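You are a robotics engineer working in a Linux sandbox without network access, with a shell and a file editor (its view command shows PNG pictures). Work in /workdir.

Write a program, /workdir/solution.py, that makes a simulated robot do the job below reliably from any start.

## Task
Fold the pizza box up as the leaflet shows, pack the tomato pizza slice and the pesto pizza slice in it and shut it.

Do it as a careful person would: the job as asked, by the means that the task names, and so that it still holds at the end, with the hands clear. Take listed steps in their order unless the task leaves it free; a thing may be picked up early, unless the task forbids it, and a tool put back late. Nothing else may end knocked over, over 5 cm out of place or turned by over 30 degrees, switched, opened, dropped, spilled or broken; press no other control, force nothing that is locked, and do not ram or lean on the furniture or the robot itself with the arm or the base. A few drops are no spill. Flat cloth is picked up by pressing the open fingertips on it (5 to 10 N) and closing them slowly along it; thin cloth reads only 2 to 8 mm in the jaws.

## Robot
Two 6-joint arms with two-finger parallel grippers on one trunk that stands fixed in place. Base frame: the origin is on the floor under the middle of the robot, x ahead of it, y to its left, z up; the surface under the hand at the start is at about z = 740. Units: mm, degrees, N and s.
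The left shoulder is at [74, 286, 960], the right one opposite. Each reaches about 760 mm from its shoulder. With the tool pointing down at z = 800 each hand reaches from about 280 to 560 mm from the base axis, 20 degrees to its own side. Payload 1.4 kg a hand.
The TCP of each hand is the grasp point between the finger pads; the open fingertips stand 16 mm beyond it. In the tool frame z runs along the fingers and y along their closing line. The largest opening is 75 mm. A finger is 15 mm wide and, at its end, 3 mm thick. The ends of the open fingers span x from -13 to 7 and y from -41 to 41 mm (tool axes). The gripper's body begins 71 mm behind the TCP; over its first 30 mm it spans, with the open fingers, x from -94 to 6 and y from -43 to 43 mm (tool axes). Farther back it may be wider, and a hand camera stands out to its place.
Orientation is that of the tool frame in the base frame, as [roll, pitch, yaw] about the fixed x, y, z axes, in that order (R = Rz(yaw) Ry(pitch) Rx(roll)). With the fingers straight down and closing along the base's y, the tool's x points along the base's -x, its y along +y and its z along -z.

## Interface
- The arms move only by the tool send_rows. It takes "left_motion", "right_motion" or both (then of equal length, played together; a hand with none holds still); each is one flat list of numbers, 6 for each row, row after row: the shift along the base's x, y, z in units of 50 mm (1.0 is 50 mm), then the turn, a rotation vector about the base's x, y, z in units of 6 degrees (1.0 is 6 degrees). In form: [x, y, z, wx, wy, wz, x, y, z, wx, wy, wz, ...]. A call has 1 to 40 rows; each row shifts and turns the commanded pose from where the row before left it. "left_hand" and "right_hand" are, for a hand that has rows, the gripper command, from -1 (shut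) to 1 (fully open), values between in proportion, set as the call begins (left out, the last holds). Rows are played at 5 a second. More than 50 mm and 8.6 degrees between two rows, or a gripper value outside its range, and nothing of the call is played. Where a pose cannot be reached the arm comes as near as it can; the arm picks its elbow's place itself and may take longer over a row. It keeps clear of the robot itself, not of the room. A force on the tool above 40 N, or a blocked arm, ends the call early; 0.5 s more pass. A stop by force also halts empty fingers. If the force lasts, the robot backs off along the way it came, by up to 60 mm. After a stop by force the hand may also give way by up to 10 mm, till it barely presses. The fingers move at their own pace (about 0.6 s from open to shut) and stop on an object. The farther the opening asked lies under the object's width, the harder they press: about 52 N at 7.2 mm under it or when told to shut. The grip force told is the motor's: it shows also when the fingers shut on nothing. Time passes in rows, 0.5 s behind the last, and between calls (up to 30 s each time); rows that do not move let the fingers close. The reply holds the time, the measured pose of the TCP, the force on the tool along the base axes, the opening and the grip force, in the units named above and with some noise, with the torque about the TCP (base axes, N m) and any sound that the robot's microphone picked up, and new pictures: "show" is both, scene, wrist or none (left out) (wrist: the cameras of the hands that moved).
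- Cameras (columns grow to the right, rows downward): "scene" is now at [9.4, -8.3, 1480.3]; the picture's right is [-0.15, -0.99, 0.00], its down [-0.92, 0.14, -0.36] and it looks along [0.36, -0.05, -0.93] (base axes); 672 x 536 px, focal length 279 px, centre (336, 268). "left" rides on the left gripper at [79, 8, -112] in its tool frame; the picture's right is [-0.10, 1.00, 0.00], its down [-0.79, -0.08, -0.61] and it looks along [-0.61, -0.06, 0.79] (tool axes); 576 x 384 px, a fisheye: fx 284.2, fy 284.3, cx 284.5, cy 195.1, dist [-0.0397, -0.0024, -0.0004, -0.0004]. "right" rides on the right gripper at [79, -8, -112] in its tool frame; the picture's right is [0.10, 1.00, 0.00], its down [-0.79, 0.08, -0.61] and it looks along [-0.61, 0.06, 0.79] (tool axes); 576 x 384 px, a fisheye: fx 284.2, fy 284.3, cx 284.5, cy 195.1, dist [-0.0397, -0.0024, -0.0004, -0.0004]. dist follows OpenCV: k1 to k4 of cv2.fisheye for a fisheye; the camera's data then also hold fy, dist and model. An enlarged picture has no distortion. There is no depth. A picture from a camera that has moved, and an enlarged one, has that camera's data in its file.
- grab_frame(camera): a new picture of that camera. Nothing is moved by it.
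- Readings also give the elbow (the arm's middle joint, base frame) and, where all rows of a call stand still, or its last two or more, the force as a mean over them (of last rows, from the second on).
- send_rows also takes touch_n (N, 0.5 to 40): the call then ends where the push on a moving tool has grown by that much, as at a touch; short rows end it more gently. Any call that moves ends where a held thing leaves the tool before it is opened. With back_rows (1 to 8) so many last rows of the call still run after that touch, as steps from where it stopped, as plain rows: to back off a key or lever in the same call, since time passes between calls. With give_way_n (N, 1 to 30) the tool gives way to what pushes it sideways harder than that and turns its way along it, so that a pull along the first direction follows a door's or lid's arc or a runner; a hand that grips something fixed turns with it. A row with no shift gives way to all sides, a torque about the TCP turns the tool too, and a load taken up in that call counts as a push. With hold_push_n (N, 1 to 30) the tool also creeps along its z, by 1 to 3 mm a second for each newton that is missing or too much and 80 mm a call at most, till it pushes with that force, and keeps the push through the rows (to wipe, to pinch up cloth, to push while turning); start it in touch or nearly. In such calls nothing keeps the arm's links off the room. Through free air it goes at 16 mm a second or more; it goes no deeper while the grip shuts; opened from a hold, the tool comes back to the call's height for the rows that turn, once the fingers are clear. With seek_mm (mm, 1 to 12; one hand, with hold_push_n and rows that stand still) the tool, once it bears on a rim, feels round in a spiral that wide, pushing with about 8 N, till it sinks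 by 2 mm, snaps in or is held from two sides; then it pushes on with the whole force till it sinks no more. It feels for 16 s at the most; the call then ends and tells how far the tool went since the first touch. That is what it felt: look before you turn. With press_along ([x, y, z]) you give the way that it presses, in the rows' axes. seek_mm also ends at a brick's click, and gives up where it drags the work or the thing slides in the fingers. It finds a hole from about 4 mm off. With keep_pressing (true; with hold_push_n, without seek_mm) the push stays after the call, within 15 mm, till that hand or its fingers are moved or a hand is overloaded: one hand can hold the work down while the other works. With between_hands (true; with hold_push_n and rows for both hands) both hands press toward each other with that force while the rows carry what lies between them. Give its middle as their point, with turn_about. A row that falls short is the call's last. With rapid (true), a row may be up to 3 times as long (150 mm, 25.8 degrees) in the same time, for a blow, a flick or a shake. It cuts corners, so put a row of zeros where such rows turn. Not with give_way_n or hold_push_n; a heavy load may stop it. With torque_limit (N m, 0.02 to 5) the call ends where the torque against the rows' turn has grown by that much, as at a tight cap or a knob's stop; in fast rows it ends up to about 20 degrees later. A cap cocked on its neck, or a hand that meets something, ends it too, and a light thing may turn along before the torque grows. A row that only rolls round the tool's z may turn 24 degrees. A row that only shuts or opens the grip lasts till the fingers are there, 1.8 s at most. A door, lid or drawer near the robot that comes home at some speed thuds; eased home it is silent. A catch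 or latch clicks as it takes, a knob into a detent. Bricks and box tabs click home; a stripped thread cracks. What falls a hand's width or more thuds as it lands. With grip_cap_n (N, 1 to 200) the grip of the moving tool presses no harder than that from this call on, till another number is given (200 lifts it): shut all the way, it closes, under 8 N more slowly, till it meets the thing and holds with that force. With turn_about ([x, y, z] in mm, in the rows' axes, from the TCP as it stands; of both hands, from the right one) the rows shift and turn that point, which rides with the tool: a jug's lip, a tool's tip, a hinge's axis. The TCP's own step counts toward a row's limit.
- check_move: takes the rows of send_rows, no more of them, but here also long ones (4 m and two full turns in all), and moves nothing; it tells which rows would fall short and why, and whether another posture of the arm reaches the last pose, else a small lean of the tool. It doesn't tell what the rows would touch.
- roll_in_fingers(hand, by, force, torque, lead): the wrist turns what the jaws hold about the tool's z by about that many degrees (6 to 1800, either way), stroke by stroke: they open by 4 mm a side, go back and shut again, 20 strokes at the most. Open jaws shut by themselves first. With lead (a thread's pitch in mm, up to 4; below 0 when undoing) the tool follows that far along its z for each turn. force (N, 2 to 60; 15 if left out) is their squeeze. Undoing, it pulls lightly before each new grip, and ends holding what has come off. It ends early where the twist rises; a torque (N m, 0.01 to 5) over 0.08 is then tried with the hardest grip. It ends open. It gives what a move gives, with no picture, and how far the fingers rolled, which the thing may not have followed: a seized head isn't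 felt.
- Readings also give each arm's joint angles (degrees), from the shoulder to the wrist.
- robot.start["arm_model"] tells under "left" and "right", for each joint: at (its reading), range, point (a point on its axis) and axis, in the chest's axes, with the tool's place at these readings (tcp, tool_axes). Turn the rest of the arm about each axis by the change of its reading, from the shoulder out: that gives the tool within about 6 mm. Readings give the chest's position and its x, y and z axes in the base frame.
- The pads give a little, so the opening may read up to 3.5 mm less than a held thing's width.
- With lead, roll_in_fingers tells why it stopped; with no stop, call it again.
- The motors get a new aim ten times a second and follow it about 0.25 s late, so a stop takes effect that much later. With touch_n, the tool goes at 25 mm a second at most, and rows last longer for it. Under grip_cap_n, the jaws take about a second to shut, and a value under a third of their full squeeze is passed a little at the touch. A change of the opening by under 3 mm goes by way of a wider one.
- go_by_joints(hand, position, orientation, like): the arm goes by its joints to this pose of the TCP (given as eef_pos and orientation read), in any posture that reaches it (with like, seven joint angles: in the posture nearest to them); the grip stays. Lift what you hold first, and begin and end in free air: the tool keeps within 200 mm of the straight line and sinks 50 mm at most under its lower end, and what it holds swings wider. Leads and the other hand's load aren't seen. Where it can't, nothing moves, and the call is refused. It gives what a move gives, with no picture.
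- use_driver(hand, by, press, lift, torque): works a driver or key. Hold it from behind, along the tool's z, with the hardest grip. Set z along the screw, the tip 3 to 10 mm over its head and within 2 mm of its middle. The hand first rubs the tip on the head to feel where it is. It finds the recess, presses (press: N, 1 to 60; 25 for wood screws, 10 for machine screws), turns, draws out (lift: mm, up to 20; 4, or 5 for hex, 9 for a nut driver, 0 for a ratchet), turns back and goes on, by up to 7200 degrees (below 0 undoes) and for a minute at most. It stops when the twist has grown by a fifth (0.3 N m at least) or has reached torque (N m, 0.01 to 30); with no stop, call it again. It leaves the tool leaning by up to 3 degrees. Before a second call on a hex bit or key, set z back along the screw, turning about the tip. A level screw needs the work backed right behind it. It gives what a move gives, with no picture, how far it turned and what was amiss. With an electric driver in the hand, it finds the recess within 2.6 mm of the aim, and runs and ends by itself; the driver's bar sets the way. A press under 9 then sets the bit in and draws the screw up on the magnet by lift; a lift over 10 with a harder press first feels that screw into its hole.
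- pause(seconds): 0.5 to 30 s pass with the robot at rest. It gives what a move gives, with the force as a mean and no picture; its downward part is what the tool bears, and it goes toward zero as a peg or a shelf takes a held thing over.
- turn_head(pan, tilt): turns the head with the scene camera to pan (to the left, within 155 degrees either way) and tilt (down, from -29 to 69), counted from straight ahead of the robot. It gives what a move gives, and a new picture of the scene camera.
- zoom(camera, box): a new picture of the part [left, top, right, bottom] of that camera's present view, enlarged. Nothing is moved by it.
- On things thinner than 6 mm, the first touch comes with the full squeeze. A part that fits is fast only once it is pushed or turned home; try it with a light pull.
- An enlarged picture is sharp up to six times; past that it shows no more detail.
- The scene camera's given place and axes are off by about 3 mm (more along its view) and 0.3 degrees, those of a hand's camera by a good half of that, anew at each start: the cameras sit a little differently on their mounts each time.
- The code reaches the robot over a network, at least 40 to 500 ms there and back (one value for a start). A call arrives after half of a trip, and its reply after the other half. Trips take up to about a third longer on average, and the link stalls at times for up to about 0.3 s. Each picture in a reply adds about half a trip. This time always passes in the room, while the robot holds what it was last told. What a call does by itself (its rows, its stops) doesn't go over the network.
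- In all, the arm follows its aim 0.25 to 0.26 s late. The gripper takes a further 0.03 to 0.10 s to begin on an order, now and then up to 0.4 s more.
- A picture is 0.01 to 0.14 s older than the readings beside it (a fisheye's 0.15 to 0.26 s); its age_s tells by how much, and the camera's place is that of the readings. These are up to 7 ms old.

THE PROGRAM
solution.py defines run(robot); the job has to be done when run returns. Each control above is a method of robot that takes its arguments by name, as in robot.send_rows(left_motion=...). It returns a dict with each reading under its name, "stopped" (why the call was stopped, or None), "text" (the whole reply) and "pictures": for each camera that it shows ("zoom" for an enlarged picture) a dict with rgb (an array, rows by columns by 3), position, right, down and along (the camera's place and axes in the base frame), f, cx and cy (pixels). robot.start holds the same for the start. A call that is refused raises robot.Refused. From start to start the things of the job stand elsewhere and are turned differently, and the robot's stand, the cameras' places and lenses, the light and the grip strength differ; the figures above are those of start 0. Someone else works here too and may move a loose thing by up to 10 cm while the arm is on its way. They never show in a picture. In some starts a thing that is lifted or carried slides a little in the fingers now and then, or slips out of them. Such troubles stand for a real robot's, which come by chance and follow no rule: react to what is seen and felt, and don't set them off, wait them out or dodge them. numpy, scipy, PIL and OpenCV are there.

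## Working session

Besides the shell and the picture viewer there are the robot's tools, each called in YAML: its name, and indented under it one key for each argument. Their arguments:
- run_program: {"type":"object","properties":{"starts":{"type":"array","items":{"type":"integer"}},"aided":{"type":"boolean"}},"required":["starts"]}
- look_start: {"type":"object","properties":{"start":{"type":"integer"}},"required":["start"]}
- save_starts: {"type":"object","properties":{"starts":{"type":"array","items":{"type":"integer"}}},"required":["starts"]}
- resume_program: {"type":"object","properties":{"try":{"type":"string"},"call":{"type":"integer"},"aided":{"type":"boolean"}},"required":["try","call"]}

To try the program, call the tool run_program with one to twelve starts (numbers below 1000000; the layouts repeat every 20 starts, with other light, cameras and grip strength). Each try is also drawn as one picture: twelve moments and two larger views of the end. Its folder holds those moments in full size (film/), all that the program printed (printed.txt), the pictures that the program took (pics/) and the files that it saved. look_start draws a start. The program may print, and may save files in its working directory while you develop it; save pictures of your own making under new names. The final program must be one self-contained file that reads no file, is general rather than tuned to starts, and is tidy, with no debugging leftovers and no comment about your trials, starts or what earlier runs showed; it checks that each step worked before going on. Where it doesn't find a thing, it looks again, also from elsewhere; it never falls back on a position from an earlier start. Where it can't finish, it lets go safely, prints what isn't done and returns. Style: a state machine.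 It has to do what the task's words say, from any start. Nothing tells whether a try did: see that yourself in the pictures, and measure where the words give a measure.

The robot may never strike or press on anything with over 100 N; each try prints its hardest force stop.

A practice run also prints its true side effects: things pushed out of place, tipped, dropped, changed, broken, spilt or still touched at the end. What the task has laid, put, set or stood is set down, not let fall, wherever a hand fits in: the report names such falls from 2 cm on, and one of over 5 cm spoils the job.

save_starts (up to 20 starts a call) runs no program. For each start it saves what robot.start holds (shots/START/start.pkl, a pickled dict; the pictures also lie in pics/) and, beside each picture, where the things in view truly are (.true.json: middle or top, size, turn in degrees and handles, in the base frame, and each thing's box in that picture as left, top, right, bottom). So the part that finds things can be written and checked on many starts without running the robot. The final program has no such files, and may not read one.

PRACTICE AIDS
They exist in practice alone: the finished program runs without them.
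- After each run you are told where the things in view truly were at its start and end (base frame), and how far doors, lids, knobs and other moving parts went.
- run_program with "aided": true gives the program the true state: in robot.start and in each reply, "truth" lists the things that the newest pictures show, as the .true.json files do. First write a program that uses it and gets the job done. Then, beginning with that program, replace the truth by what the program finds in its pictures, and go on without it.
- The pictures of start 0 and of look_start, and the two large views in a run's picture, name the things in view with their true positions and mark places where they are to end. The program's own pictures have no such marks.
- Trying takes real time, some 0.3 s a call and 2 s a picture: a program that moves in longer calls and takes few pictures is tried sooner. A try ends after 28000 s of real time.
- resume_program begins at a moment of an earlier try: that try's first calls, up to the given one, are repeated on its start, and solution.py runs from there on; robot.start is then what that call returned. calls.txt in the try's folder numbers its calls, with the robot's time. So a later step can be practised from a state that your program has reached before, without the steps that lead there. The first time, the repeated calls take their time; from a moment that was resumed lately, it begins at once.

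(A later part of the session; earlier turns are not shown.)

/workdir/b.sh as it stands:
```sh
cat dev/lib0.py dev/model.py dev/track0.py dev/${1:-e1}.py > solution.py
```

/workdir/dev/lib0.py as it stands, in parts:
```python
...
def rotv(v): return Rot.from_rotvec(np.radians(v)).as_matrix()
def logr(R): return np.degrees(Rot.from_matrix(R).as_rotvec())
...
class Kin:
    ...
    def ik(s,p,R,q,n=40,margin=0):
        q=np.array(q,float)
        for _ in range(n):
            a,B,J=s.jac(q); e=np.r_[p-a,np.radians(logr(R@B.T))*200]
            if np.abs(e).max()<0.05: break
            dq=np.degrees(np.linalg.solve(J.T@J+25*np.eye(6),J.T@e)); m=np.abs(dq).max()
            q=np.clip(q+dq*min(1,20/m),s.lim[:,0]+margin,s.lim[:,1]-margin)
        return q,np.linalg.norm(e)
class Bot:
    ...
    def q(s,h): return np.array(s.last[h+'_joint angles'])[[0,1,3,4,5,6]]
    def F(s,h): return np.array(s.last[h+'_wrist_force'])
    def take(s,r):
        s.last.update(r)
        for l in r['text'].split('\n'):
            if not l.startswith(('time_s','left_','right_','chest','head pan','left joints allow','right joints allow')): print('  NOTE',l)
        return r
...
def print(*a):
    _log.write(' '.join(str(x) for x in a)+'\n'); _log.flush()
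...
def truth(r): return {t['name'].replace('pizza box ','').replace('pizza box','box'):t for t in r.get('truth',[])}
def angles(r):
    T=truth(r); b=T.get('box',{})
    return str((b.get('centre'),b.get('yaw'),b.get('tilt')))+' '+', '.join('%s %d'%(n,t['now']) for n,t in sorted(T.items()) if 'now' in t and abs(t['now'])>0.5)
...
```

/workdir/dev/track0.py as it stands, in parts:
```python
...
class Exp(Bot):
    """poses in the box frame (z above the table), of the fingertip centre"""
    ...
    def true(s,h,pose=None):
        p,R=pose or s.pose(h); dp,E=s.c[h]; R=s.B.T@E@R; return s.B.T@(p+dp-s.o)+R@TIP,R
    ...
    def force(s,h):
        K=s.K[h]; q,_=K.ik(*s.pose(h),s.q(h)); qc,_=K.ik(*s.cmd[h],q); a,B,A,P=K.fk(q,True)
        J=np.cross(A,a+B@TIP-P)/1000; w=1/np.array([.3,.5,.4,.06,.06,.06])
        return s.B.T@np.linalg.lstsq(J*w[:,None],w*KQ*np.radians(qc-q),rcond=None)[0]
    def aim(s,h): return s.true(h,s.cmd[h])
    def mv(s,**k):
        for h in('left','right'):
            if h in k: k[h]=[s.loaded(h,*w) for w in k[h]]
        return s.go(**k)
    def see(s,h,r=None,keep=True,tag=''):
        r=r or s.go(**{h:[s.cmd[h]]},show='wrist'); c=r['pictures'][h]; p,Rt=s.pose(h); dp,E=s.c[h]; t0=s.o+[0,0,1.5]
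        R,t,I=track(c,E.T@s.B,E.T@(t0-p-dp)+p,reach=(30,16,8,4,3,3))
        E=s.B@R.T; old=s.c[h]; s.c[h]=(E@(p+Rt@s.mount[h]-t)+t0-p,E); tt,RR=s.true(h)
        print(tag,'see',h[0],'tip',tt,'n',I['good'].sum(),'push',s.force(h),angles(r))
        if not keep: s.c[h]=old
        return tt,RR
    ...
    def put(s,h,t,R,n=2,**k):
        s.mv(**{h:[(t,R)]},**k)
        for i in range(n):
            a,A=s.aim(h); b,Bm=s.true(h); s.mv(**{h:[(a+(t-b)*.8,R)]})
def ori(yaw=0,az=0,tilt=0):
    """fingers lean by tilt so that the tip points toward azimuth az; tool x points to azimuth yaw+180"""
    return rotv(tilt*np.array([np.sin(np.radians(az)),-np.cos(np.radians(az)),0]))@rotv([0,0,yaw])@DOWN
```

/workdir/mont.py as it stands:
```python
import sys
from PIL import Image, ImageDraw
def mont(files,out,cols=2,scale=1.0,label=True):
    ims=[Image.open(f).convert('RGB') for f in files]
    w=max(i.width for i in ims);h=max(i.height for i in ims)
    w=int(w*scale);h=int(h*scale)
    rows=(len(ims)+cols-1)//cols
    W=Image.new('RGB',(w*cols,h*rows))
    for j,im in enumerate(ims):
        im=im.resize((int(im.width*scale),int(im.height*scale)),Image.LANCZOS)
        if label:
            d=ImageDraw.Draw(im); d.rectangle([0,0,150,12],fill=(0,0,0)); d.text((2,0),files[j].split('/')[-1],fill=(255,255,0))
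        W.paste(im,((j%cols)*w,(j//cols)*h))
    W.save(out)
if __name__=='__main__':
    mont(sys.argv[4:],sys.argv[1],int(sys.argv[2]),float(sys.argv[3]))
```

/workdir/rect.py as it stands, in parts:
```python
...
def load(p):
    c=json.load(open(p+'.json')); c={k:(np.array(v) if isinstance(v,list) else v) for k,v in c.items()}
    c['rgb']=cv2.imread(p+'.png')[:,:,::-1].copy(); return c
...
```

View /tmp/m0.png

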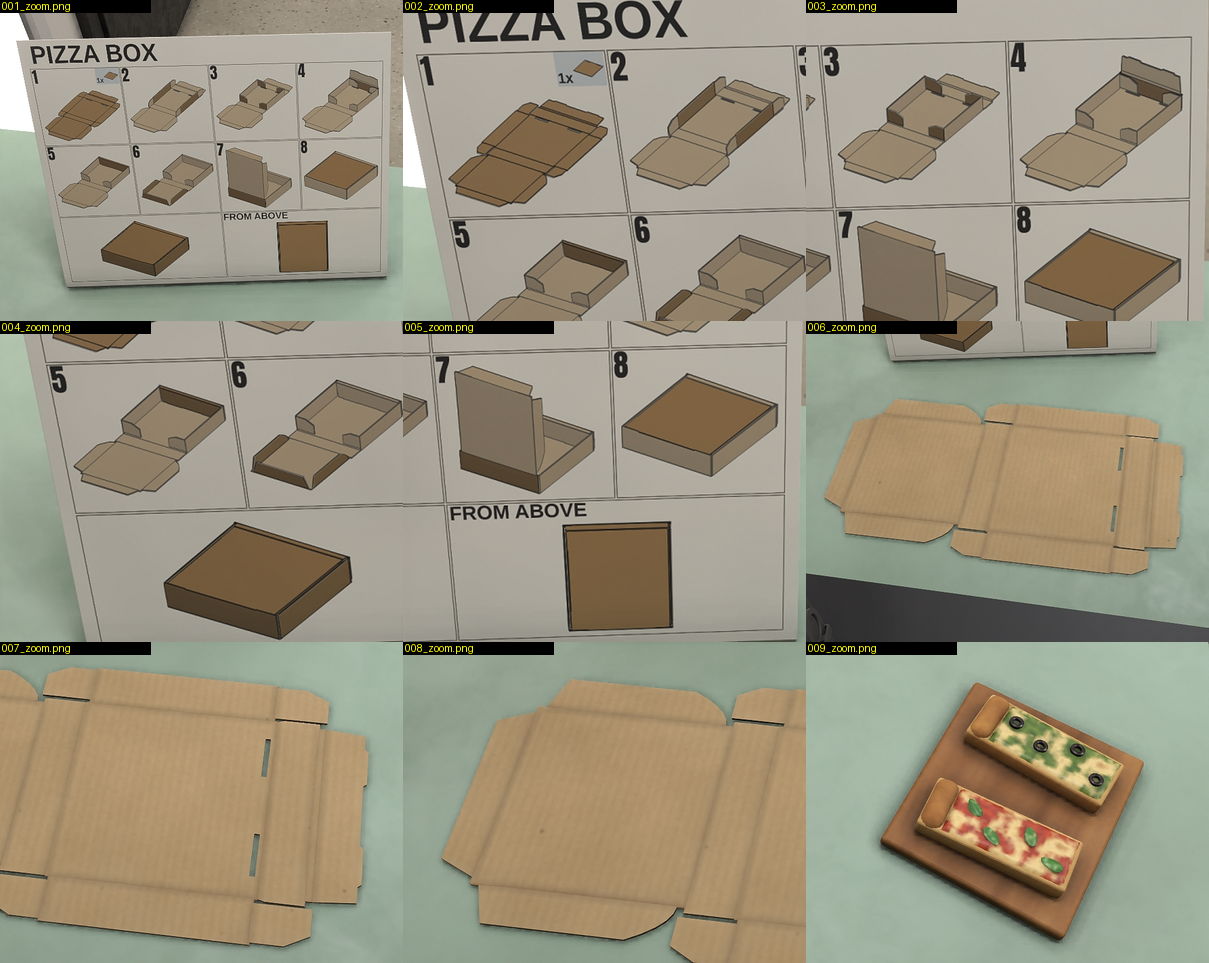

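```bash
cd /workdir && python3 -c "
import pickle,numpy as np
np.set_printoptions(precision=1,suppress=True,linewidth=200)
s=pickle.load(open('shots/6/start.pkl','rb'))
m=s['arm_model']['left']
R=np.array(m['tool_axes']).T
for k in range(7): print(k,m['at'][k],m['range'][k],R.T@(np.array(m['point'][k])-m['tcp']),R.T@m['axis'][k])
import json
for i in range(20):
    T={t['name']:t for t in json.load(open(f'shots/{i}/pics/000_scene.true.json'))['things']}
    f=lambda n:(T[n]['centre'][:2],T[n]['yaw']) if n in T else None
    print(i,f('pizza box'),f('serving board'),f('leaflet'),f('tomato pizza slice'),f('pesto pizza slice'))
"
cat > dev/e2.py <<'E'
def run(robot):
    b=Exp(robot,(356,120,.8)); h='left'; y=0
    grip=lambda w:2*w/75-1
    R0=ori(90); s=np.sign(R0[0,1])
    roll=lambda a:rotv([0,-a,0])@R0
    def pose(xi,w,a,F,frac=1):
        R=roll(a); return (np.array([xi,y,3.+3*np.sin(np.radians(max(a,0)))])+R@[0,s*w/2,0],R,F,np.array([0,-s*w/2*frac,16]))
    def log(tag,r):
        w=b.last['left_grip_width']; t,R=b.true(h)
        print(tag,'in',t-R@[0,s*w/2,0],'w',w,'g',b.last['left_grasp_force'],'rot',logr(R@R0.T),'push',b.force(h),'F',b.F(h),angles(r))
    w=46; xi=78
    b.mv(left=[([80,y,100],ori(45)),([xi+w/2,y,40],roll(-2.5))],left_hand=grip(w)); b.see(h)
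    b.mv(left=[([xi+w/2,y,5],roll(-3))]); b.see(h)
    b.put(h,np.array([xi+w/2,y,4]),roll(-3),n=1)
    r=b.mv(left=[pose(xi,w,-4,[-1,0,-20],.8)],step=8,show='both'); log('press',r)
    r=b.mv(left=[pose(xi,w,-4,[-2,0,-20],.85)],left_hand=-1,grip_cap_n=15,still=4,show='both'); log('shut',r)
    for a,cap in ((5,17),(10,20),(15,23),(20,26),(26,29),(32,31),(38,33),(44,35)):
        w=b.last['left_grip_width']
        if w<25: break
        r=b.mv(left=[pose(xi,w,a,[-2,0,-20],1+a/60)],step=20,show='both',grip_cap_n=cap,left_hand=-1); log(a,r)
        if r['stopped']: b.cmd[h]=b.pose(h); break
    b.mv(left=[pose(xi,w,a,[0,0,-3])],left_hand=grip(55),still=3)
    r=b.mv(left=[([xi+20,y,70],roll(10))],step=10,show='both'); print(angles(r))
E
sh b.sh e2
```

```text
0 -26.75 [-148.0, 173.0] [ 300.6 -175.3   30.3] [ 0. -0.  1.]
1 25.0 [-88.0, 118.0] [ 282.5 -165.7  -10.4] [0.4 0.9 0. ]
2 0.0 [0.0, 0.0] [ 282.5 -165.7  -10.4] [0. 0. 0.]
3 80.03 [2.0, 175.0] [ 181.8 -112.2 -248.6] [0.4 0.9 0. ]
4 74.37 [-88.0, 88.0] [ -43.6    0.7 -240.3] [0.4 0.9 0. ]
5 90.64 [2.0, 178.0] [ -79.3   17.8 -166.3] [-0.9  0.4 -0. ]
6 -26.63 [-118.0, 118.0] [ -44.    0. -131.] [-0.  0. -1.]
0 ([281.0, 36.0], 28.0) ([357.0, -255.0], 174.0) None ([362.0, -205.0], 177.0) ([352.0, -305.0], 170.0)
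1 ([470.0, 170.0], 14.0) None None ([509.0, -116.0], 141.0) ([442.0, -190.0], 134.0)
2 ([384.0, 166.0], 21.0) ([280.0, -142.0], 114.0) None ([326.0, -122.0], 117.0) ([234.0, -162.0], 110.0)
3 ([326.0, 73.0], 32.0) None None ([554.0, -265.0], 76.0) ([458.0, -235.0], 69.0)
4 ([445.0, 216.0], 2.0) ([358.0, -133.0], -157.0) None ([338.0, -87.0], -154.0) ([377.0, -179.0], -161.0)
5 ([324.0, 276.0], 33.0) ([377.0, -133.0], -60.0) None ([334.0, -157.0], -57.0) ([421.0, -108.0], -64.0)
6 ([356.0, 120.0], 1.0) ([502.0, -267.0], -116.0) ([656.0, 231.0], -80.0) ([458.0, -245.0], -113.0) ([547.0, -290.0], -120.0)
7 ([251.0, 49.0], -23.0) ([297.0, -283.0], 14.0) None ([309.0, -332.0], 17.0) ([286.0, -235.0], 10.0)
8 ([290.0, 194.0], 49.0) None None ([433.0, -151.0], -104.0) ([529.0, -180.0], -111.0)
9 ([283.0, 131.0], 10.0) ([320.0, -173.0], -144.0) None ([291.0, -133.0], -141.0) ([350.0, -214.0], -148.0)
10 ([303.0, 47.0], -16.0) ([310.0, -261.0], 90.0) None ([360.0, -261.0], 93.0) ([260.0, -262.0], 86.0)
11 ([311.0, 158.0], 20.0) None None ([493.0, -206.0], 104.0) ([395.0, -224.0], 97.0)
12 ([413.0, 233.0], -30.0) None None ([512.0, -158.0], -128.0) ([587.0, -223.0], -135.0)
13 ([392.0, 174.0], 14.0) None None ([507.0, -149.0], 128.0) ([425.0, -206.0], 121.0)
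14 ([363.0, 202.0], -16.0) None None ([617.0, -100.0], 61.0) ([532.0, -48.0], 54.0)
15 ([342.0, 265.0], -7.0) None None ([589.0, -79.0], 75.0) ([494.0, -47.0], 68.0)
16 ([410.0, 166.0], -8.0) None None ([579.0, -154.0], 41.0) ([518.0, -75.0], 34.0)
17 ([401.0, 150.0], -3.0) None None ([472.0, -193.0], 101.0) ([373.0, -207.0], 94.0)
18 ([452.0, 62.0], -13.0) ([451.0, -223.0], 89.0) None ([501.0, -224.0], 92.0) ([401.0, -222.0], 85.0)
19 ([341.0, 104.0], -22.0) None None ([489.0, -169.0], -129.0) ([563.0, -236.0], -136.0)
```

run_program:
  starts: [6]
  aided: true

```text
start 6: the program ran to its end; ended at 24 s after 14 calls; force stops 0; side effects: none; picture: runs/015_start6/film.png
truly, at the start (base frame, mm): pizza box middle [356.0, 120.0, 741.0], turned 1.0 degrees; tomato pizza slice middle [458.0, -245.0, 763.0], turned -113.0 degrees; pizza box inside top [356.0, 122.0, 743.0], turned 1.0 degrees; pesto pizza slice middle [547.0, -290.0, 763.0], turned -120.0 degrees; pizza box lid flap middle [352.0, 421.0, 741.0], turned to 0.0 degrees (shut 90.0, open 0.0); pizza box lid middle [353.0, 326.0, 741.0], turned to 0.0 degrees (shut 90.0, open 0.0); pizza box right lid wing middle [444.0, 330.0, 741.0], turned to 0.0 degrees (shut 90.0, open 0.0); pizza box left lid wing middle [262.0, 327.0, 741.0], turned to 0.0 degrees (shut 90.0, open 0.0); slim beaker middle [400.0, -790.0, 796.0], turned -90.0 degrees; pizza box back wall middle [354.0, 226.0, 741.0], turned to -0.0 degrees (shut 90.0, open 0.0); pizza box right back ear middle [454.0, 226.0, 741.0], turned to 0.0 degrees (shut 90.0, open 0.0); beaker ring middle [256.0, -839.0, 748.0], turned -82.0 degrees; pizza box left back ear middle [255.0, 223.0, 741.0], turned to 0.0 degrees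 (shut 90.0, open 0.0); spacer tube middle [430.0, -900.0, 790.0], turned -90.0 degrees; leaflet middle [656.0, 231.0, 873.0], turned -80.0 degrees; serving board middle [502.0, -267.0, 746.0], turned -116.0 degrees
truly, at the end (base frame, mm): pizza box middle [333.0, 124.0, 742.0], turned -1.0 degrees; tomato pizza slice middle [458.0, -245.0, 763.0], turned -113.0 degrees; pizza box inside top [333.0, 126.0, 743.0], turned -1.0 degrees; pesto pizza slice middle [547.0, -290.0, 763.0], turned -120.0 degrees; pizza box right side middle [433.0, 122.0, 742.0], turned to 0.1 degrees (shut 90.0, open 0.0); pizza box right front ear middle [430.0, 16.0, 742.0], turned to 0.0 degrees (shut 90.0, open 0.0); pizza box right back ear middle [435.0, 226.0, 742.0], turned to 0.2 degrees (shut 90.0, open 0.0); pizza box front wall middle [330.0, 19.0, 742.0], turned to 0.1 degrees (shut 90.0, open 0.0); pizza box back wall middle [335.0, 229.0, 742.0], turned to -0.0 degrees (shut 90.0, open 0.0); pizza box wall top middle [330.0, -3.0, 742.0], turned to -0.0 degrees (shut 90.0, open 0.0); pizza box inner wall middle [329.0, -25.0, 742.0], turned to -0.0 degrees (shut 90.0, open 0.0); pizza box right lid wing middle [428.0, 330.0, 742.0], turned to 0.0 degrees (shut 90.0, open 0.0); leaflet middle [656.0, 231.0, 873.0], turned -80.0 degrees; pizza box left side middle [232.0, 126.0, 742.0], turned to -0.0 degrees (shut 90.0, open 0.0); pizza box lid middle [337.0, 329.0, 741.0], turned to 0.0 degrees (shut 90.0, open 0.0); pizza box left front ear middle [230.0, 20.0, 742.0], turned to 0.0 degrees (shut 90.0, open 0.0)
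truly, parts that move: pizza box lid flap turns from 90 (shut) to 0 (open) degrees: 0 at the start, 0 to 0 on the way, 0 at the end; pizza box lid turns from 90 (shut) to 0 (open) degrees: 0 at the start, -0.1 to 0 on the way, 0 at the end; pizza box right lid wing turns from 90 (shut) to 0 (open) degrees: 0 at the start, 0 to 0 on the way, 0 at the end; pizza box left lid wing turns from 90 (shut) to 0 (open) degrees: 0 at the start, 0 to 0 on the way, 0 at the end; pizza box back wall turns from 90 (shut) to 0 (open) degrees: -0 at the start, -0 to 0.1 on the way, -0 at the end; pizza box right back ear turns from 90 (shut) to 0 (open) degrees: 0 at the start, 0 to 0.2 on the way, 0.2 at the end; pizza box left back ear turns from 90 (shut) to 0 (open) degrees: 0 at the start, 0 to 0.1 on the way, 0.1 at the end; pizza box right side turns from 90 (shut) to 0 (open) degrees: 0 at the start, 0 to 15.3 on the way, 0.1 at the end
```

```bash
cd /workdir && cat $(ls -d runs/*|tail -1)/log.txt
```

```text
 see l tip [102.1   2.5  42.1] n 188 push [ 0.1 -0.3 -0.9] ([356.0, 120.0, 741.0], 1.0, 0) 
 see l tip [101.4  -0.6   7.8] n 174 push [ 0.  -0.3 -0.6] ([356.0, 120.0, 741.0], 1.0, 0) 
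press in [76.4  2.8  0.3] w 45.6 g 0.0 rot [ 1.   3.8 -0.4] push [  0.1  -0.1 -18.8] F [-1.5 -0.3 18.4] ([356.0, 120.0, 741.0], 1.0, 0) 
shut in [79.3  2.1  0.2] w 39.1 g 9.1 rot [ 1.   3.9 -0.6] push [ -0.7  -0.  -18.9] F [ 1.3 -0.2 19.3] ([359.0, 120.0, 741.0], 1.0, 0) 
5 in [75.   2.1 -1.4] w 38.5 g 14.0 rot [ 0.5 -4.1 -0.8] push [ -0.5   0.1 -19.2] F [ 3.3 -1.3 18. ] ([359.0, 120.0, 741.0], 1.0, 0) right side 9
10 in [75.1  2.  -1.6] w 37.5 g 15.7 rot [ 0.3 -9.5 -0.7] push [ -1.    0.5 -18.1] F [ 3.2 -0.2 17. ] ([359.0, 120.0, 741.0], 1.0, 0) right side 15
15 in [78.8  2.9 -2.4] w 22.7 g 0.0 rot [  0.8 -13.7  -0.7] push [ -1.2   0.6 -17.1] F [ 1.4 -0.4 19.1] ([358.0, 121.0, 741.0], 1.0, 0) 
([333.0, 124.0, 742.0], -1.0, 0) 
```

```bash
cd /workdir && cat > dev/e2.py <<'E'
def run(robot):
    b=Exp(robot,(356,120,.8)); h='left'; y=0
    grip=lambda w:2*w/75-1
    R0=ori(90); s=np.sign(R0[0,1])
    roll=lambda a:rotv([0,-a,0])@R0
    def pose(xi,w,a,F,frac=1):
        R=roll(a); return (np.array([xi,y,3.+3*np.sin(np.radians(max(a,0)))])+R@[0,s*w/2,0],R,F,np.array([0,-s*w/2*frac,16]))
    def log(tag,r):
        w=b.last['left_grip_width']; t,R=b.true(h)
        print(tag,'in',t-R@[0,s*w/2,0],'w',w,'g',b.last['left_grasp_force'],'rot',logr(R@R0.T),'push',b.force(h),'F',b.F(h),angles(r))
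    xi=78
    for cyc,(w,P,steps) in enumerate([(46,28,((-4,20),(3,25),(9,29),(15,33),(21,37),(27,40),(33,43),(39,45))),(46,24,((-4,20),(3,25),(10,30),(17,35),(24,40),(31,43),(38,45))),(46,20,((-4,20),(6,30),(16,40),(26,45),(38,45))),(46,20,((-4,25),(10,45),(24,60),(38,60))),(46,15,((-4,35),(10,60),(24,60),(38,60)))]):
        print('cycle',cyc)
        r=b.mv(left=[([xi+w/2,y,55],roll(-2.5))],left_hand=grip(w),show='both')
        T=truth(r)['box']; 
        if cyc==0: b.see(h); b.mv(left=[([xi+w/2,y,5],roll(-3))]); b.see(h)
        else: b.o[:2]=T['centre'][:2]; b.B=rotv([0,0,T['yaw']]); print(angles(r)); b.mv(left=[([xi+w/2,y,45],roll(-3))])
        b.put(h,np.array([xi+w/2,y,4]),roll(-3),n=1)
        r=b.mv(left=[pose(xi,w,-4,[-1,0,-P],.8)],step=8,show='both'); log('press',r)
        for a,cap in steps:
            w=b.last['left_grip_width']
            r=b.mv(left=[pose(xi,w,a,[-2,0,-P],.9+a/60)],step=20,show='both',grip_cap_n=cap,left_hand=-1,still=4 if a<0 else 0); log(a,r)
            if r['stopped']: b.cmd[h]=b.pose(h); break
            if cyc<2 and b.last['left_grip_width']<25: break
        w=b.last['left_grip_width']
        r=b.mv(left=[pose(xi-2,w,a,[0,0,-3])],left_hand=grip(min(75,w+25)),grip_cap_n=200,still=2,show='both'); log('open',r)
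        p,R=b.aim(h); b.mv(left=[(p-R[:,2]*50,R)])
    r=b.mv(left=[([xi+20,y,70],roll(10))],step=10,show='both'); print(angles(r))
E
sh b.sh e2
```

```text
(no output)
```

run_program:
  starts: [6]
  aided: true

```text
start 6: the program ran to its end; ended at 83 s after 52 calls; force stops 1, the hardest at 40 N; side effects: none; picture: runs/016_start6/film.png
truly, at the start (base frame, mm): pizza box middle [356.0, 120.0, 741.0], turned 1.0 degrees; tomato pizza slice middle [458.0, -245.0, 763.0], turned -113.0 degrees; pizza box inside top [356.0, 122.0, 743.0], turned 1.0 degrees; pesto pizza slice middle [547.0, -290.0, 763.0], turned -120.0 degrees; pizza box lid flap middle [352.0, 421.0, 741.0], turned to 0.0 degrees (shut 90.0, open 0.0); pizza box lid middle [353.0, 326.0, 741.0], turned to 0.0 degrees (shut 90.0, open 0.0); pizza box right lid wing middle [444.0, 330.0, 741.0], turned to 0.0 degrees (shut 90.0, open 0.0); pizza box left lid wing middle [262.0, 327.0, 741.0], turned to 0.0 degrees (shut 90.0, open 0.0); slim beaker middle [400.0, -790.0, 796.0], turned -90.0 degrees; pizza box back wall middle [354.0, 226.0, 741.0], turned to -0.0 degrees (shut 90.0, open 0.0); pizza box right back ear middle [454.0, 226.0, 741.0], turned to 0.0 degrees (shut 90.0, open 0.0); beaker ring middle [256.0, -839.0, 748.0], turned -82.0 degrees; pizza box left back ear middle [255.0, 223.0, 741.0], turned to 0.0 degrees (shut 90.0, open 0.0); spacer tube middle [430.0, -900.0, 790.0], turned -90.0 degrees; leaflet middle [656.0, 231.0, 873.0], turned -80.0 degrees; serving board middle [502.0, -267.0, 746.0], turned -116.0 degrees
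truly, at the end (base frame, mm): pizza box middle [214.0, 232.0, 741.0], turned -42.0 degrees; tomato pizza slice middle [458.0, -245.0, 763.0], turned -113.0 degrees; pizza box inside top [215.0, 233.0, 743.0], turned -42.0 degrees; pesto pizza slice middle [547.0, -290.0, 763.0], turned -120.0 degrees; pizza box right side middle [288.0, 164.0, 743.0], turned to 5.7 degrees (shut 90.0, open 0.0); pizza box right back ear middle [358.0, 242.0, 744.0], turned to 1.3 degrees (shut 90.0, open 0.0); pizza box right front ear middle [216.0, 86.0, 744.0], turned to 1.2 degrees (shut 90.0, open 0.0); pizza box back wall middle [285.0, 309.0, 742.0], turned to 0.1 degrees (shut 90.0, open 0.0); pizza box front wall middle [143.0, 154.0, 742.0], turned to 0.4 degrees (shut 90.0, open 0.0); pizza box wall top middle [128.0, 138.0, 742.0], turned to -0.0 degrees (shut 90.0, open 0.0); pizza box inner wall middle [114.0, 122.0, 742.0], turned to -0.0 degrees (shut 90.0, open 0.0); pizza box right lid wing middle [421.0, 324.0, 742.0], turned to 1.3 degrees (shut 90.0, open 0.0); pizza box left side middle [140.0, 299.0, 742.0], turned to 0.0 degrees (shut 90.0, open 0.0); pizza box lid middle [352.0, 383.0, 742.0], turned to -0.1 degrees (shut 90.0, open 0.0); pizza box left back ear middle [211.0, 376.0, 742.0], turned to 0.1 degrees (shut 90.0, open 0.0); slim beaker middle [400.0, -790.0, 796.0], turned -90.0 degrees
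truly, parts that move: pizza box lid flap turns from 90 (shut) to 0 (open) degrees: 0 at the start, 0 to 0 on the way, 0 at the end; pizza box lid turns from 90 (shut) to 0 (open) degrees: 0 at the start, -0.2 to 0 on the way, -0.1 at the end; pizza box right lid wing turns from 90 (shut) to 0 (open) degrees: 0 at the start, 0 to 1.3 on the way, 1.3 at the end; pizza box left lid wing turns from 90 (shut) to 0 (open) degrees: 0 at the start, 0 to 0 on the way, 0 at the end; pizza box back wall turns from 90 (shut) to 0 (open) degrees: -0 at the start, -0 to 1.1 on the way, 0.1 at the end; pizza box right back ear turns from 90 (shut) to 0 (open) degrees: 0 at the start, 0 to 1.4 on the way, 1.3 at the end; pizza box left back ear turns from 90 (shut) to 0 (open) degrees: 0 at the start, 0 to 0.2 on the way, 0.1 at the end; pizza box right side turns from 90 (shut) to 0 (open) degrees: 0 at the start, 0 to 19.9 on the way, 5.7 at the end
```

```bash
cd /workdir && cat $(ls -d runs/*|tail -1)/log.txt
```

```text
cycle 0
 see l tip [101.1   6.6  55.5] n 183 push [-0.  -0.3 -0.1] ([356.0, 120.0, 741.0], 1.0, 0) 
 see l tip [102.4   0.7   8. ] n 175 push [ 0.  -0.5 -1. ] ([356.0, 120.0, 741.0], 1.0, 0) 
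press in [74.8  4.7 -1.7] w 45.8 g 0.1 rot [ 1.4  3.9 -0.1] push [  0.4   0.1 -26.1] F [-1.8  2.3 27.4] ([356.0, 120.0, 741.0], 1.0, 0) 
-4 in [78.5  4.6 -2.1] w 39.2 g 16.4 rot [ 1.6  4.1 -0.2] push [ -0.4  -0.  -26.5] F [ 1.   0.7 25.9] ([360.0, 120.0, 741.0], 1.0, 0) 
3 in [76.2  4.9 -2.5] w 38.7 g 20.1 rot [ 0.9 -2.5 -0.3] push [ -0.6  -0.  -26.9] F [ 2.8  1.  26.8] ([360.0, 120.0, 741.0], 1.0, 0) right side 7
9 in [79.5  5.5 -2.7] w 33.3 g 27.1 rot [ 1.1 -8.7 -0.2] push [ -0.8   0.1 -26.1] F [ 2.6 -0.2 24.7] ([359.0, 121.0, 741.0], 1.0, 0) right side 13
15 in [78.3  5.6 -3.2] w 33.6 g 32.6 rot [  1.3 -14.8  -0.3] push [ -1.4   0.2 -25.2] F [ 5.  -1.1 22.1] ([359.0, 121.0, 741.0], 1.0, 0) right side 19
  NOTE stops so far: 1
  NOTE stopped in row 1 (left hand): the arm was blocked; the commanded pose is now the measured one
21 in [94.1 -0.4  7.5] w 27.6 g 0.1 rot [ -0.2 -23.5  -0. ] push [ -1.5   0.4 -25.6] F [ 1.7 -0.4  0.4] ([358.0, 120.0, 741.0], 1.0, 0) right side 6
  NOTE stops so far: 1
open in [78.3  1.4  2. ] w 51.7 g 0.2 rot [  0.5 -23.    0.7] push [-1.7 -0.2 -1.5] F [1.9 1.1 5.1] ([345.0, 117.0, 742.0], 0.0, 0) right side 3
  NOTE stops so far: 1
cycle 1
  NOTE stops so far: 1
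([333.0, 121.0, 741.0], -1.0, 0) right side 5
  NOTE stops so far: 1
  NOTE stops so far: 1
  NOTE stops so far: 1
  NOTE stops so far: 1
press in [64.6  9.6  1.2] w 45.7 g 0.1 rot [ 2.6  7.2 -1. ] push [  1.   -1.1 -25.6] F [-2.9  1.8 29.1] ([333.0, 121.0, 747.0], -1.0, 4) back wall 1, right back ear 1, right front ear 0, right side 3
  NOTE stops so far: 1
-4 in [88.5  9.6 -3.3] w 19.2 g 0.1 rot [ 2.6  4.9 -1. ] push [ -0.4  -1.1 -24.1] F [-1.4  1.4 28.8] ([333.0, 121.0, 747.0], -1.0, 4) back wall 1, right back ear 1, right front ear 0, right side 3
  NOTE stops so far: 1
open in [68.7  6.7  4.9] w 43.9 g 0.0 rot [ 1.   3.9 -0.6] push [ 0.2 -1.9 -5.9] F [0.8 2.7 6.8] ([333.0, 121.0, 746.0], -1.0, 3) back wall 1, right back ear 1, right front ear 0, right side 3
  NOTE stops so far: 1
cycle 2
  NOTE stops so far: 1
([320.0, 129.0, 741.0], -5.0, 0) right back ear 1, right front ear 0, right side 5
  NOTE stops so far: 1
  NOTE stops so far: 2, the hardest at 40 N
  NOTE stopped in row 2 (left hand): the force on the tool passed its limit at 40 N (the readings are from after the stop); the commanded pose is now the measured one
  NOTE stops so far: 2, the hardest at 40 N
  NOTE stops so far: 2, the hardest at 40 N
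press in [75.5  5.   3.7] w 45.6 g 0.0 rot [ 1.5  4.5 -0.6] push [  0.5  -1.  -21.2] F [-0.8 -0.3 20.8] ([329.0, 123.0, 747.0], -3.0, 4) back wall 1, right back ear 1, right front ear 1, right side 3
  NOTE stops so far: 2, the hardest at 40 N
-4 in [102.7   3.2   0.4] w 15.5 g 0.8 rot [ 2.   2.  -0.6] push [ -1.   -0.9 -19.6] F [ 0.7  0.6 18.6] ([328.0, 123.0, 747.0], -3.0, 4) back wall 1, right back ear 1, right front ear 1, right side 3
  NOTE stops so far: 3, the hardest at 40 N
  NOTE stopped in row 3 (left hand): the arm was blocked (hand on something outside); the commanded pose is now the measured one
6 in [123.   -0.7   4.8] w 0.0 g 8.2 rot [  0.8 -13.5   1.8] push [ -6.    1.2 -12.3] F [0.6 0.3 1.8] ([329.0, 122.0, 742.0], -4.0, 1) right back ear 1, right front ear 1, right side 4
  NOTE stops so far: 3, the hardest at 40 N
open in [72.5  1.6  1.6] w 24.6 g 0.1 rot [ 0.6 -7.3  0.3] push [-0.9 -0.4 -2.3] F [2.5 0.1 3.9] ([285.0, 142.0, 746.0], -11.0, 3) back wall 0, right back ear 1, right front ear 1, right lid wing 0, right side 2
  NOTE stops so far: 3, the hardest at 40 N
cycle 3
  NOTE stops so far: 3, the hardest at 40 N
([276.0, 151.0, 741.0], -15.0, 0) right back ear 1, right front ear 1, right lid wing 0, right side 5
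  NOTE stops so far: 3, the hardest at 40 N
  NOTE stops so far: 3, the hardest at 40 N
  NOTE stops so far: 3, the hardest at 40 N
  NOTE stops so far: 3, the hardest at 40 N
press in [62.8  5.2  5.7] w 45.5 g 0.1 rot [ 1.8  7.4 -1.1] push [  1.2  -1.3 -22.8] F [-2.3  2.5 26.7] ([276.0, 151.0, 747.0], -15.0, 4) back wall 1, right back ear 1, right front ear 1, right lid wing 0, right side 3
  NOTE stops so far: 3, the hardest at 40 N
-4 in [93.1  4.7  0.2] w 11.9 g 0.1 rot [ 1.7  4.3 -0.8] push [ -0.5  -0.8 -20. ] F [ 0.8  0.9 23.9] ([276.0, 151.0, 747.0], -15.0, 4) back wall 1, right back ear 1, right front ear 1, right lid wing 0, right side 3
  NOTE stops so far: 4, the hardest at 40 N
  NOTE stopped in row 4 (left hand): the arm was blocked (hand on something outside); the commanded pose is now the measured one
10 in [116.7  -0.1   5.1] w 0.0 g 0.0 rot [  0.6 -16.5   1. ] push [-7.4  2.5 -9.2] F [-0.2 -0.1  1.4] ([281.0, 146.0, 742.0], -14.0, 0) right back ear 1, right front ear 1, right lid wing 0, right side 5
  NOTE stops so far: 4, the hardest at 40 N
open in [73.1  2.4  1.6] w 24.6 g 0.0 rot [  0.9 -11.6   0.3] push [-1.2 -0.4 -1.5] F [ 2.5 -0.5  5. ] ([250.0, 178.0, 746.0], -25.0, 3) back wall 0, right back ear 1, right front ear 1, right lid wing 0, right side 3
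  NOTE stops so far: 4, the hardest at 40 N
cycle 4
  NOTE stops so far: 4, the hardest at 40 N
([242.0, 188.0, 741.0], -28.0, 0) right back ear 1, right front ear 1, right lid wing 0, right side 5
  NOTE stops so far: 4, the hardest at 40 N
  NOTE stops so far: 4, the hardest at 40 N
  NOTE stops so far: 4, the hardest at 40 N
  NOTE stops so far: 4, the hardest at 40 N
press in [63.4  2.4  6.5] w 45.7 g 0.0 rot [ 1.3  7.3 -0.9] push [  1.2  -1.3 -17.7] F [-1.8  2.6 24.7] ([242.0, 188.0, 747.0], -28.0, 4) back wall 0, right back ear 1, right front ear 1, right lid wing 0, right side 3
  NOTE stops so far: 4, the hardest at 40 N
-4 in [102.3   2.4   0.8] w 2.9 g 2.0 rot [ 1.1  3.4 -0.5] push [ -1.1  -0.5 -14.4] F [ 2.1 -1.4 18.5] ([242.0, 188.0, 747.0], -28.0, 4) back wall 0, right back ear 1, right front ear 1, right lid wing 0, right side 3
  NOTE stops so far: 4, the hardest at 40 N
10 in [95.8  3.8 -0.8] w 0.3 g 40.7 rot [  2.5 -13.    0.1] push [-7.4  1.8 -1. ] F [ 5.7 -4.6 10.6] ([238.0, 192.0, 746.0], -29.0, 3) back wall 0, right back ear 1, right front ear 1, right lid wing 1, right side 3
  NOTE left hand out of reach, approached as far as the arm can: row 2 (row 2: the arm would meet the robot's body; short by 14.0 mm and 5.0 degrees)
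  NOTE stops so far: 5, the hardest at 40 N
  NOTE stopped in row 2 (left hand): the arm was blocked (hand on something outside); the commanded pose is now the measured one
24 in [102.6   2.7   4.8] w 0.3 g 40.9 rot [  1.8 -20.9   0.5] push [-2.3  1.  -5.9] F [ 0.3 -0.2  0.4] ([237.0, 194.0, 742.0], -30.0, 0) right back ear 1, right front ear 1, right lid wing 1, right side 5
  NOTE stops so far: 5, the hardest at 40 N
open in [72.5  3.5  2.2] w 24.6 g 0.1 rot [  1.4 -25.2   0.2] push [-1.4 -0.4 -0.9] F [ 1.6 -1.5  3.9] ([222.0, 221.0, 746.0], -39.0, 3) back wall 0, right back ear 1, right front ear 1, right lid wing 1, right side 3
  NOTE stops so far: 5, the hardest at 40 N
  NOTE stops so far: 5, the hardest at 40 N
([214.0, 232.0, 741.0], -42.0, 0) right back ear 1, right front ear 1, right lid wing 1, right side 5
```

```bash
cd /workdir && head -c 2500 runs/016_start6/calls.txt; cat runs/016_start6/printed.txt | head; ls runs/016_start6/pics | head -40
```

```text
1 0.1 s grab_frame
2 4.2 s send_rows
3 5.3 s send_rows
4 6.6 s send_rows
5 7.5 s send_rows
6 8.6 s send_rows
7 9.5 s send_rows
8 12.6 s send_rows
9 14.5 s send_rows
10 16.0 s send_rows
11 17.3 s send_rows
12 18.6 s send_rows
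13 20.3 s send_rows
14 22.0 s send_rows
15 23.4 s send_rows
16 24.9 s send_rows
17 26.0 s send_rows
18 27.1 s send_rows
19 28.1 s send_rows
20 31.0 s send_rows
21 33.0 s send_rows
22 35.0 s send_rows
23 36.3 s send_rows
24 37.7 s send_rows
25 38.9 s send_rows
26 40.2 s send_rows
27 41.2 s send_rows
28 43.7 s send_rows
29 46.2 s send_rows
30 48.3 s send_rows
31 50.0 s send_rows
32 51.4 s send_rows
33 52.5 s send_rows
34 53.8 s send_rows
35 55.0 s send_rows
36 55.9 s send_rows
37 58.2 s send_rows
38 60.3 s send_rows
39 62.5 s send_rows
40 64.3 s send_rows
41 65.6 s send_rows
42 66.7 s send_rows
43 68.3 s send_rows
44 69.4 s send_rows
45 70.3 s send_rows
46 72.0 s send_rows
47 74.0 s send_rows
48 75.5 s send_rows
49 77.4 s send_rows
50 79.1 s send_rows
51 80.4 s send_rows
52 82.6 s send_rows
000_left.json
000_left.png
000_right.json
000_right.png
000_scene.json
000_scene.png
001_scene.json
001_scene.png
002_left.json
002_left.png
002_scene.json
002_scene.png
003_left.json
003_left.png
005_left.json
005_left.png
009_left.json
009_left.png
009_scene.json
009_scene.png
010_left.json
010_left.png
010_scene.json
010_scene.png
011_left.json
011_left.png
011_scene.json
011_scene.png
012_left.json
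012_left.png
012_scene.json
012_scene.png
013_left.json
013_left.png
013_scene.json
013_scene.png
014_left.json
014_left.png
014_scene.json
014_scene.png
```

```bash
cd /workdir && python3 mont.py /tmp/m0.png 3 0.8 runs/016_start6/pics/0{09,10,11,12,13,14}_left.png
```

```text
(no output)
```

View /tmp/m0.png

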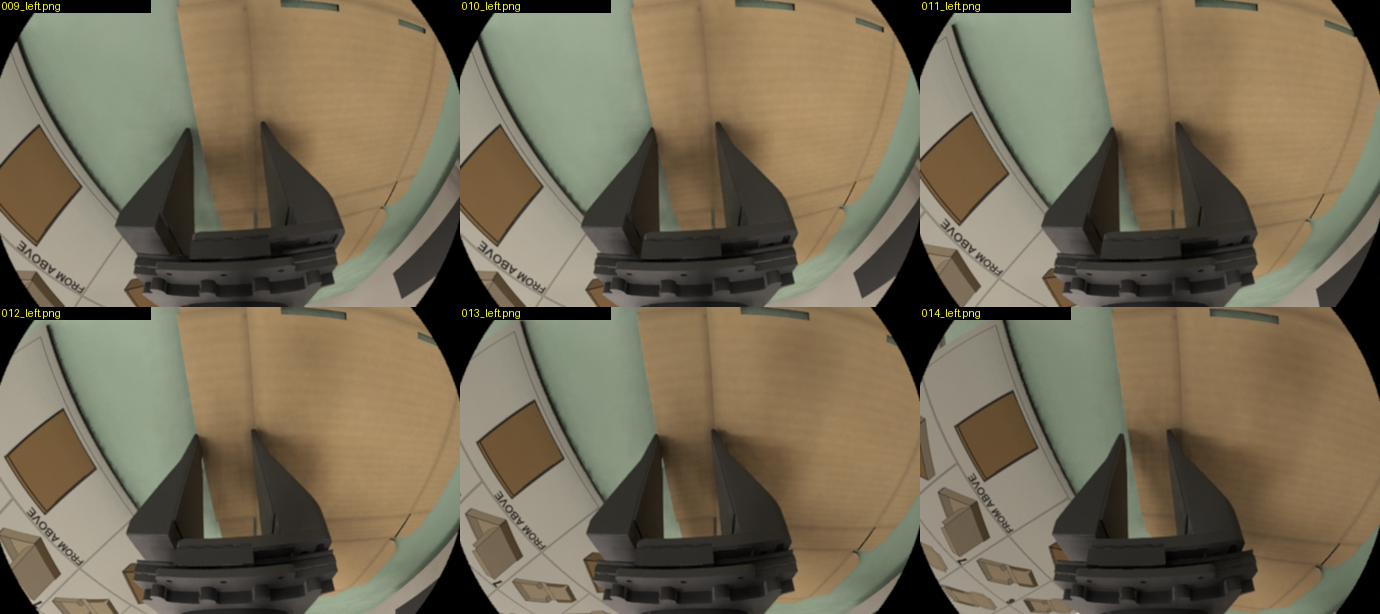

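```bash
cd /workdir && python3 - <<'E'
s=open('dev/lib0.py').read()
s=s.replace("'right joints allow'))","'right joints allow','stops so far'))")
open('dev/lib0.py','w').write(s)
E
cat > dev/e3.py <<'E'
def run(robot):
    b=Exp(robot,(356,120,.8)); h='left'; y=0
    R0=ori(90); roll=lambda a:rotv([0,-a,0])@R0
    def log(tag,r):
        p,R=b.pose(h); c,C=b.cmd[h]; K=b.K[h]; q,_=K.ik(p,R,b.q(h)); qc,_=K.ik(c,C,q)
        print(tag,'tip',b.true(h)[0],'err',c-p,'%.1f'%np.linalg.norm(c-p),logr(C@R.T),'dq',qc-q,'F',b.F(h),'t',b.last['time_s'])
    X=135
    b.mv(left=[([80,y,100],ori(45)),([X,y,40],roll(0))],left_hand=-1)
    for P in (28,20,14):
        b.mv(left=[([X,y,20],roll(0)),([X,y,0],roll(0))])
        r=b.mv(left=[([X,y,0],roll(0),[0,0,-P])],step=10); log('P%d'%P,r)
        for a in range(6,49,6):
            r=b.mv(left=[([X,y,0],roll(a),[0,0,-P])]); log(a,r)
            if r['stopped']: b.cmd[h]=b.pose(h); break
        b.mv(left=[([X,y,0],roll(a)),([X,y,30],roll(a))])
    b.mv(left=[([X,y,20],roll(0)),([X,y,0],roll(0))])
    for P in (10,20,25,30,33,36):
        r=b.mv(left=[([X,y,0],roll(0),[0,0,-P])],step=10); log('P%d'%P,r)
        if r['stopped']: b.cmd[h]=b.pose(h); break
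    b.mv(left=[([X,y,0],roll(0)),([X,y,30],roll(0))])
    b.mv(left=[([X,y,0],roll(0))])
    z=[0.]*6
    r=b.take(robot.send_rows(left_motion=z*3,hold_push_n=25,press_along=[0,0,-1])); log('hold',r)
    r=b.take(robot.send_rows(left_motion=[0,0,0,0,-1,0]*7,hold_push_n=25,press_along=[0,0,-1],turn_about=[0,0,-16])); log('holdroll',r); print(logr(b.true(h)[1]@R0.T))
    r=b.take(robot.send_rows(left_motion=z*2)); log('after',r)
E
sh b.sh e3
```

```text
(no output)
```

run_program:
  starts: [6]
  aided: true

```text
start 6: the program ran to its end; ended at 57 s after 41 calls; force stops 3, the hardest at 46 N; side effects: none; picture: runs/017_start6/film.png
truly, at the start (base frame, mm): pizza box middle [356.0, 120.0, 741.0], turned 1.0 degrees; tomato pizza slice middle [458.0, -245.0, 763.0], turned -113.0 degrees; pizza box inside top [356.0, 122.0, 743.0], turned 1.0 degrees; pesto pizza slice middle [547.0, -290.0, 763.0], turned -120.0 degrees; pizza box lid flap middle [352.0, 421.0, 741.0], turned to 0.0 degrees (shut 90.0, open 0.0); pizza box lid middle [353.0, 326.0, 741.0], turned to 0.0 degrees (shut 90.0, open 0.0); pizza box right lid wing middle [444.0, 330.0, 741.0], turned to 0.0 degrees (shut 90.0, open 0.0); pizza box left lid wing middle [262.0, 327.0, 741.0], turned to 0.0 degrees (shut 90.0, open 0.0); slim beaker middle [400.0, -790.0, 796.0], turned -90.0 degrees; pizza box back wall middle [354.0, 226.0, 741.0], turned to -0.0 degrees (shut 90.0, open 0.0); pizza box right back ear middle [454.0, 226.0, 741.0], turned to 0.0 degrees (shut 90.0, open 0.0); beaker ring middle [256.0, -839.0, 748.0], turned -82.0 degrees; pizza box left back ear middle [255.0, 223.0, 741.0], turned to 0.0 degrees (shut 90.0, open 0.0); spacer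 tube middle [430.0, -900.0, 790.0], turned -90.0 degrees; leaflet middle [656.0, 231.0, 873.0], turned -80.0 degrees; serving board middle [502.0, -267.0, 746.0], turned -116.0 degrees
truly, at the end (base frame, mm): pizza box middle [356.0, 120.0, 741.0], turned 1.0 degrees; tomato pizza slice middle [458.0, -245.0, 763.0], turned -113.0 degrees; pizza box inside top [356.0, 122.0, 743.0], turned 1.0 degrees; pesto pizza slice middle [547.0, -290.0, 763.0], turned -120.0 degrees; pizza box right side middle [456.0, 122.0, 741.0], turned to 0.0 degrees (shut 90.0, open 0.0); pizza box right back ear middle [454.0, 226.0, 741.0], turned to 0.0 degrees (shut 90.0, open 0.0); pizza box right front ear middle [457.0, 16.0, 741.0], turned to 0.0 degrees (shut 90.0, open 0.0); pizza box back wall middle [354.0, 226.0, 741.0], turned to -0.0 degrees (shut 90.0, open 0.0); pizza box front wall middle [358.0, 15.0, 741.0], turned to -0.0 degrees (shut 90.0, open 0.0); pizza box wall top middle [358.0, -7.0, 741.0], turned to 0.0 degrees (shut 90.0, open 0.0); pizza box inner wall middle [358.0, -28.0, 741.0], turned to 0.0 degrees (shut 90.0, open 0.0); leaflet middle [656.0, 231.0, 873.0], turned -80.0 degrees; pizza box right lid wing middle [444.0, 330.0, 741.0], turned to 0.0 degrees (shut 90.0, open 0.0); pizza box left side middle [256.0, 119.0, 741.0], turned to 0.0 degrees (shut 90.0, open 0.0); pizza box lid middle [353.0, 326.0, 741.0], turned to 0.0 degrees (shut 90.0, open 0.0); pizza box left back ear middle [255.0, 223.0, 741.0], turned to 0.0 degrees (shut 90.0, open 0.0)
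truly, parts that move: pizza box lid flap turns from 90 (shut) to 0 (open) degrees: 0 at the start, 0 to 0 on the way, 0 at the end; pizza box lid turns from 90 (shut) to 0 (open) degrees: 0 at the start, 0 to 0 on the way, 0 at the end; pizza box right lid wing turns from 90 (shut) to 0 (open) degrees: 0 at the start, 0 to 0 on the way, 0 at the end; pizza box left lid wing turns from 90 (shut) to 0 (open) degrees: 0 at the start, 0 to 0 on the way, 0 at the end; pizza box back wall turns from 90 (shut) to 0 (open) degrees: -0 at the start, -0 to -0 on the way, -0 at the end; pizza box right back ear turns from 90 (shut) to 0 (open) degrees: 0 at the start, 0 to 0 on the way, 0 at the end; pizza box left back ear turns from 90 (shut) to 0 (open) degrees: 0 at the start, 0 to 0 on the way, 0 at the end; pizza box right side turns from 90 (shut) to 0 (open) degrees: 0 at the start, 0 to 0 on the way, 0 at the end
```

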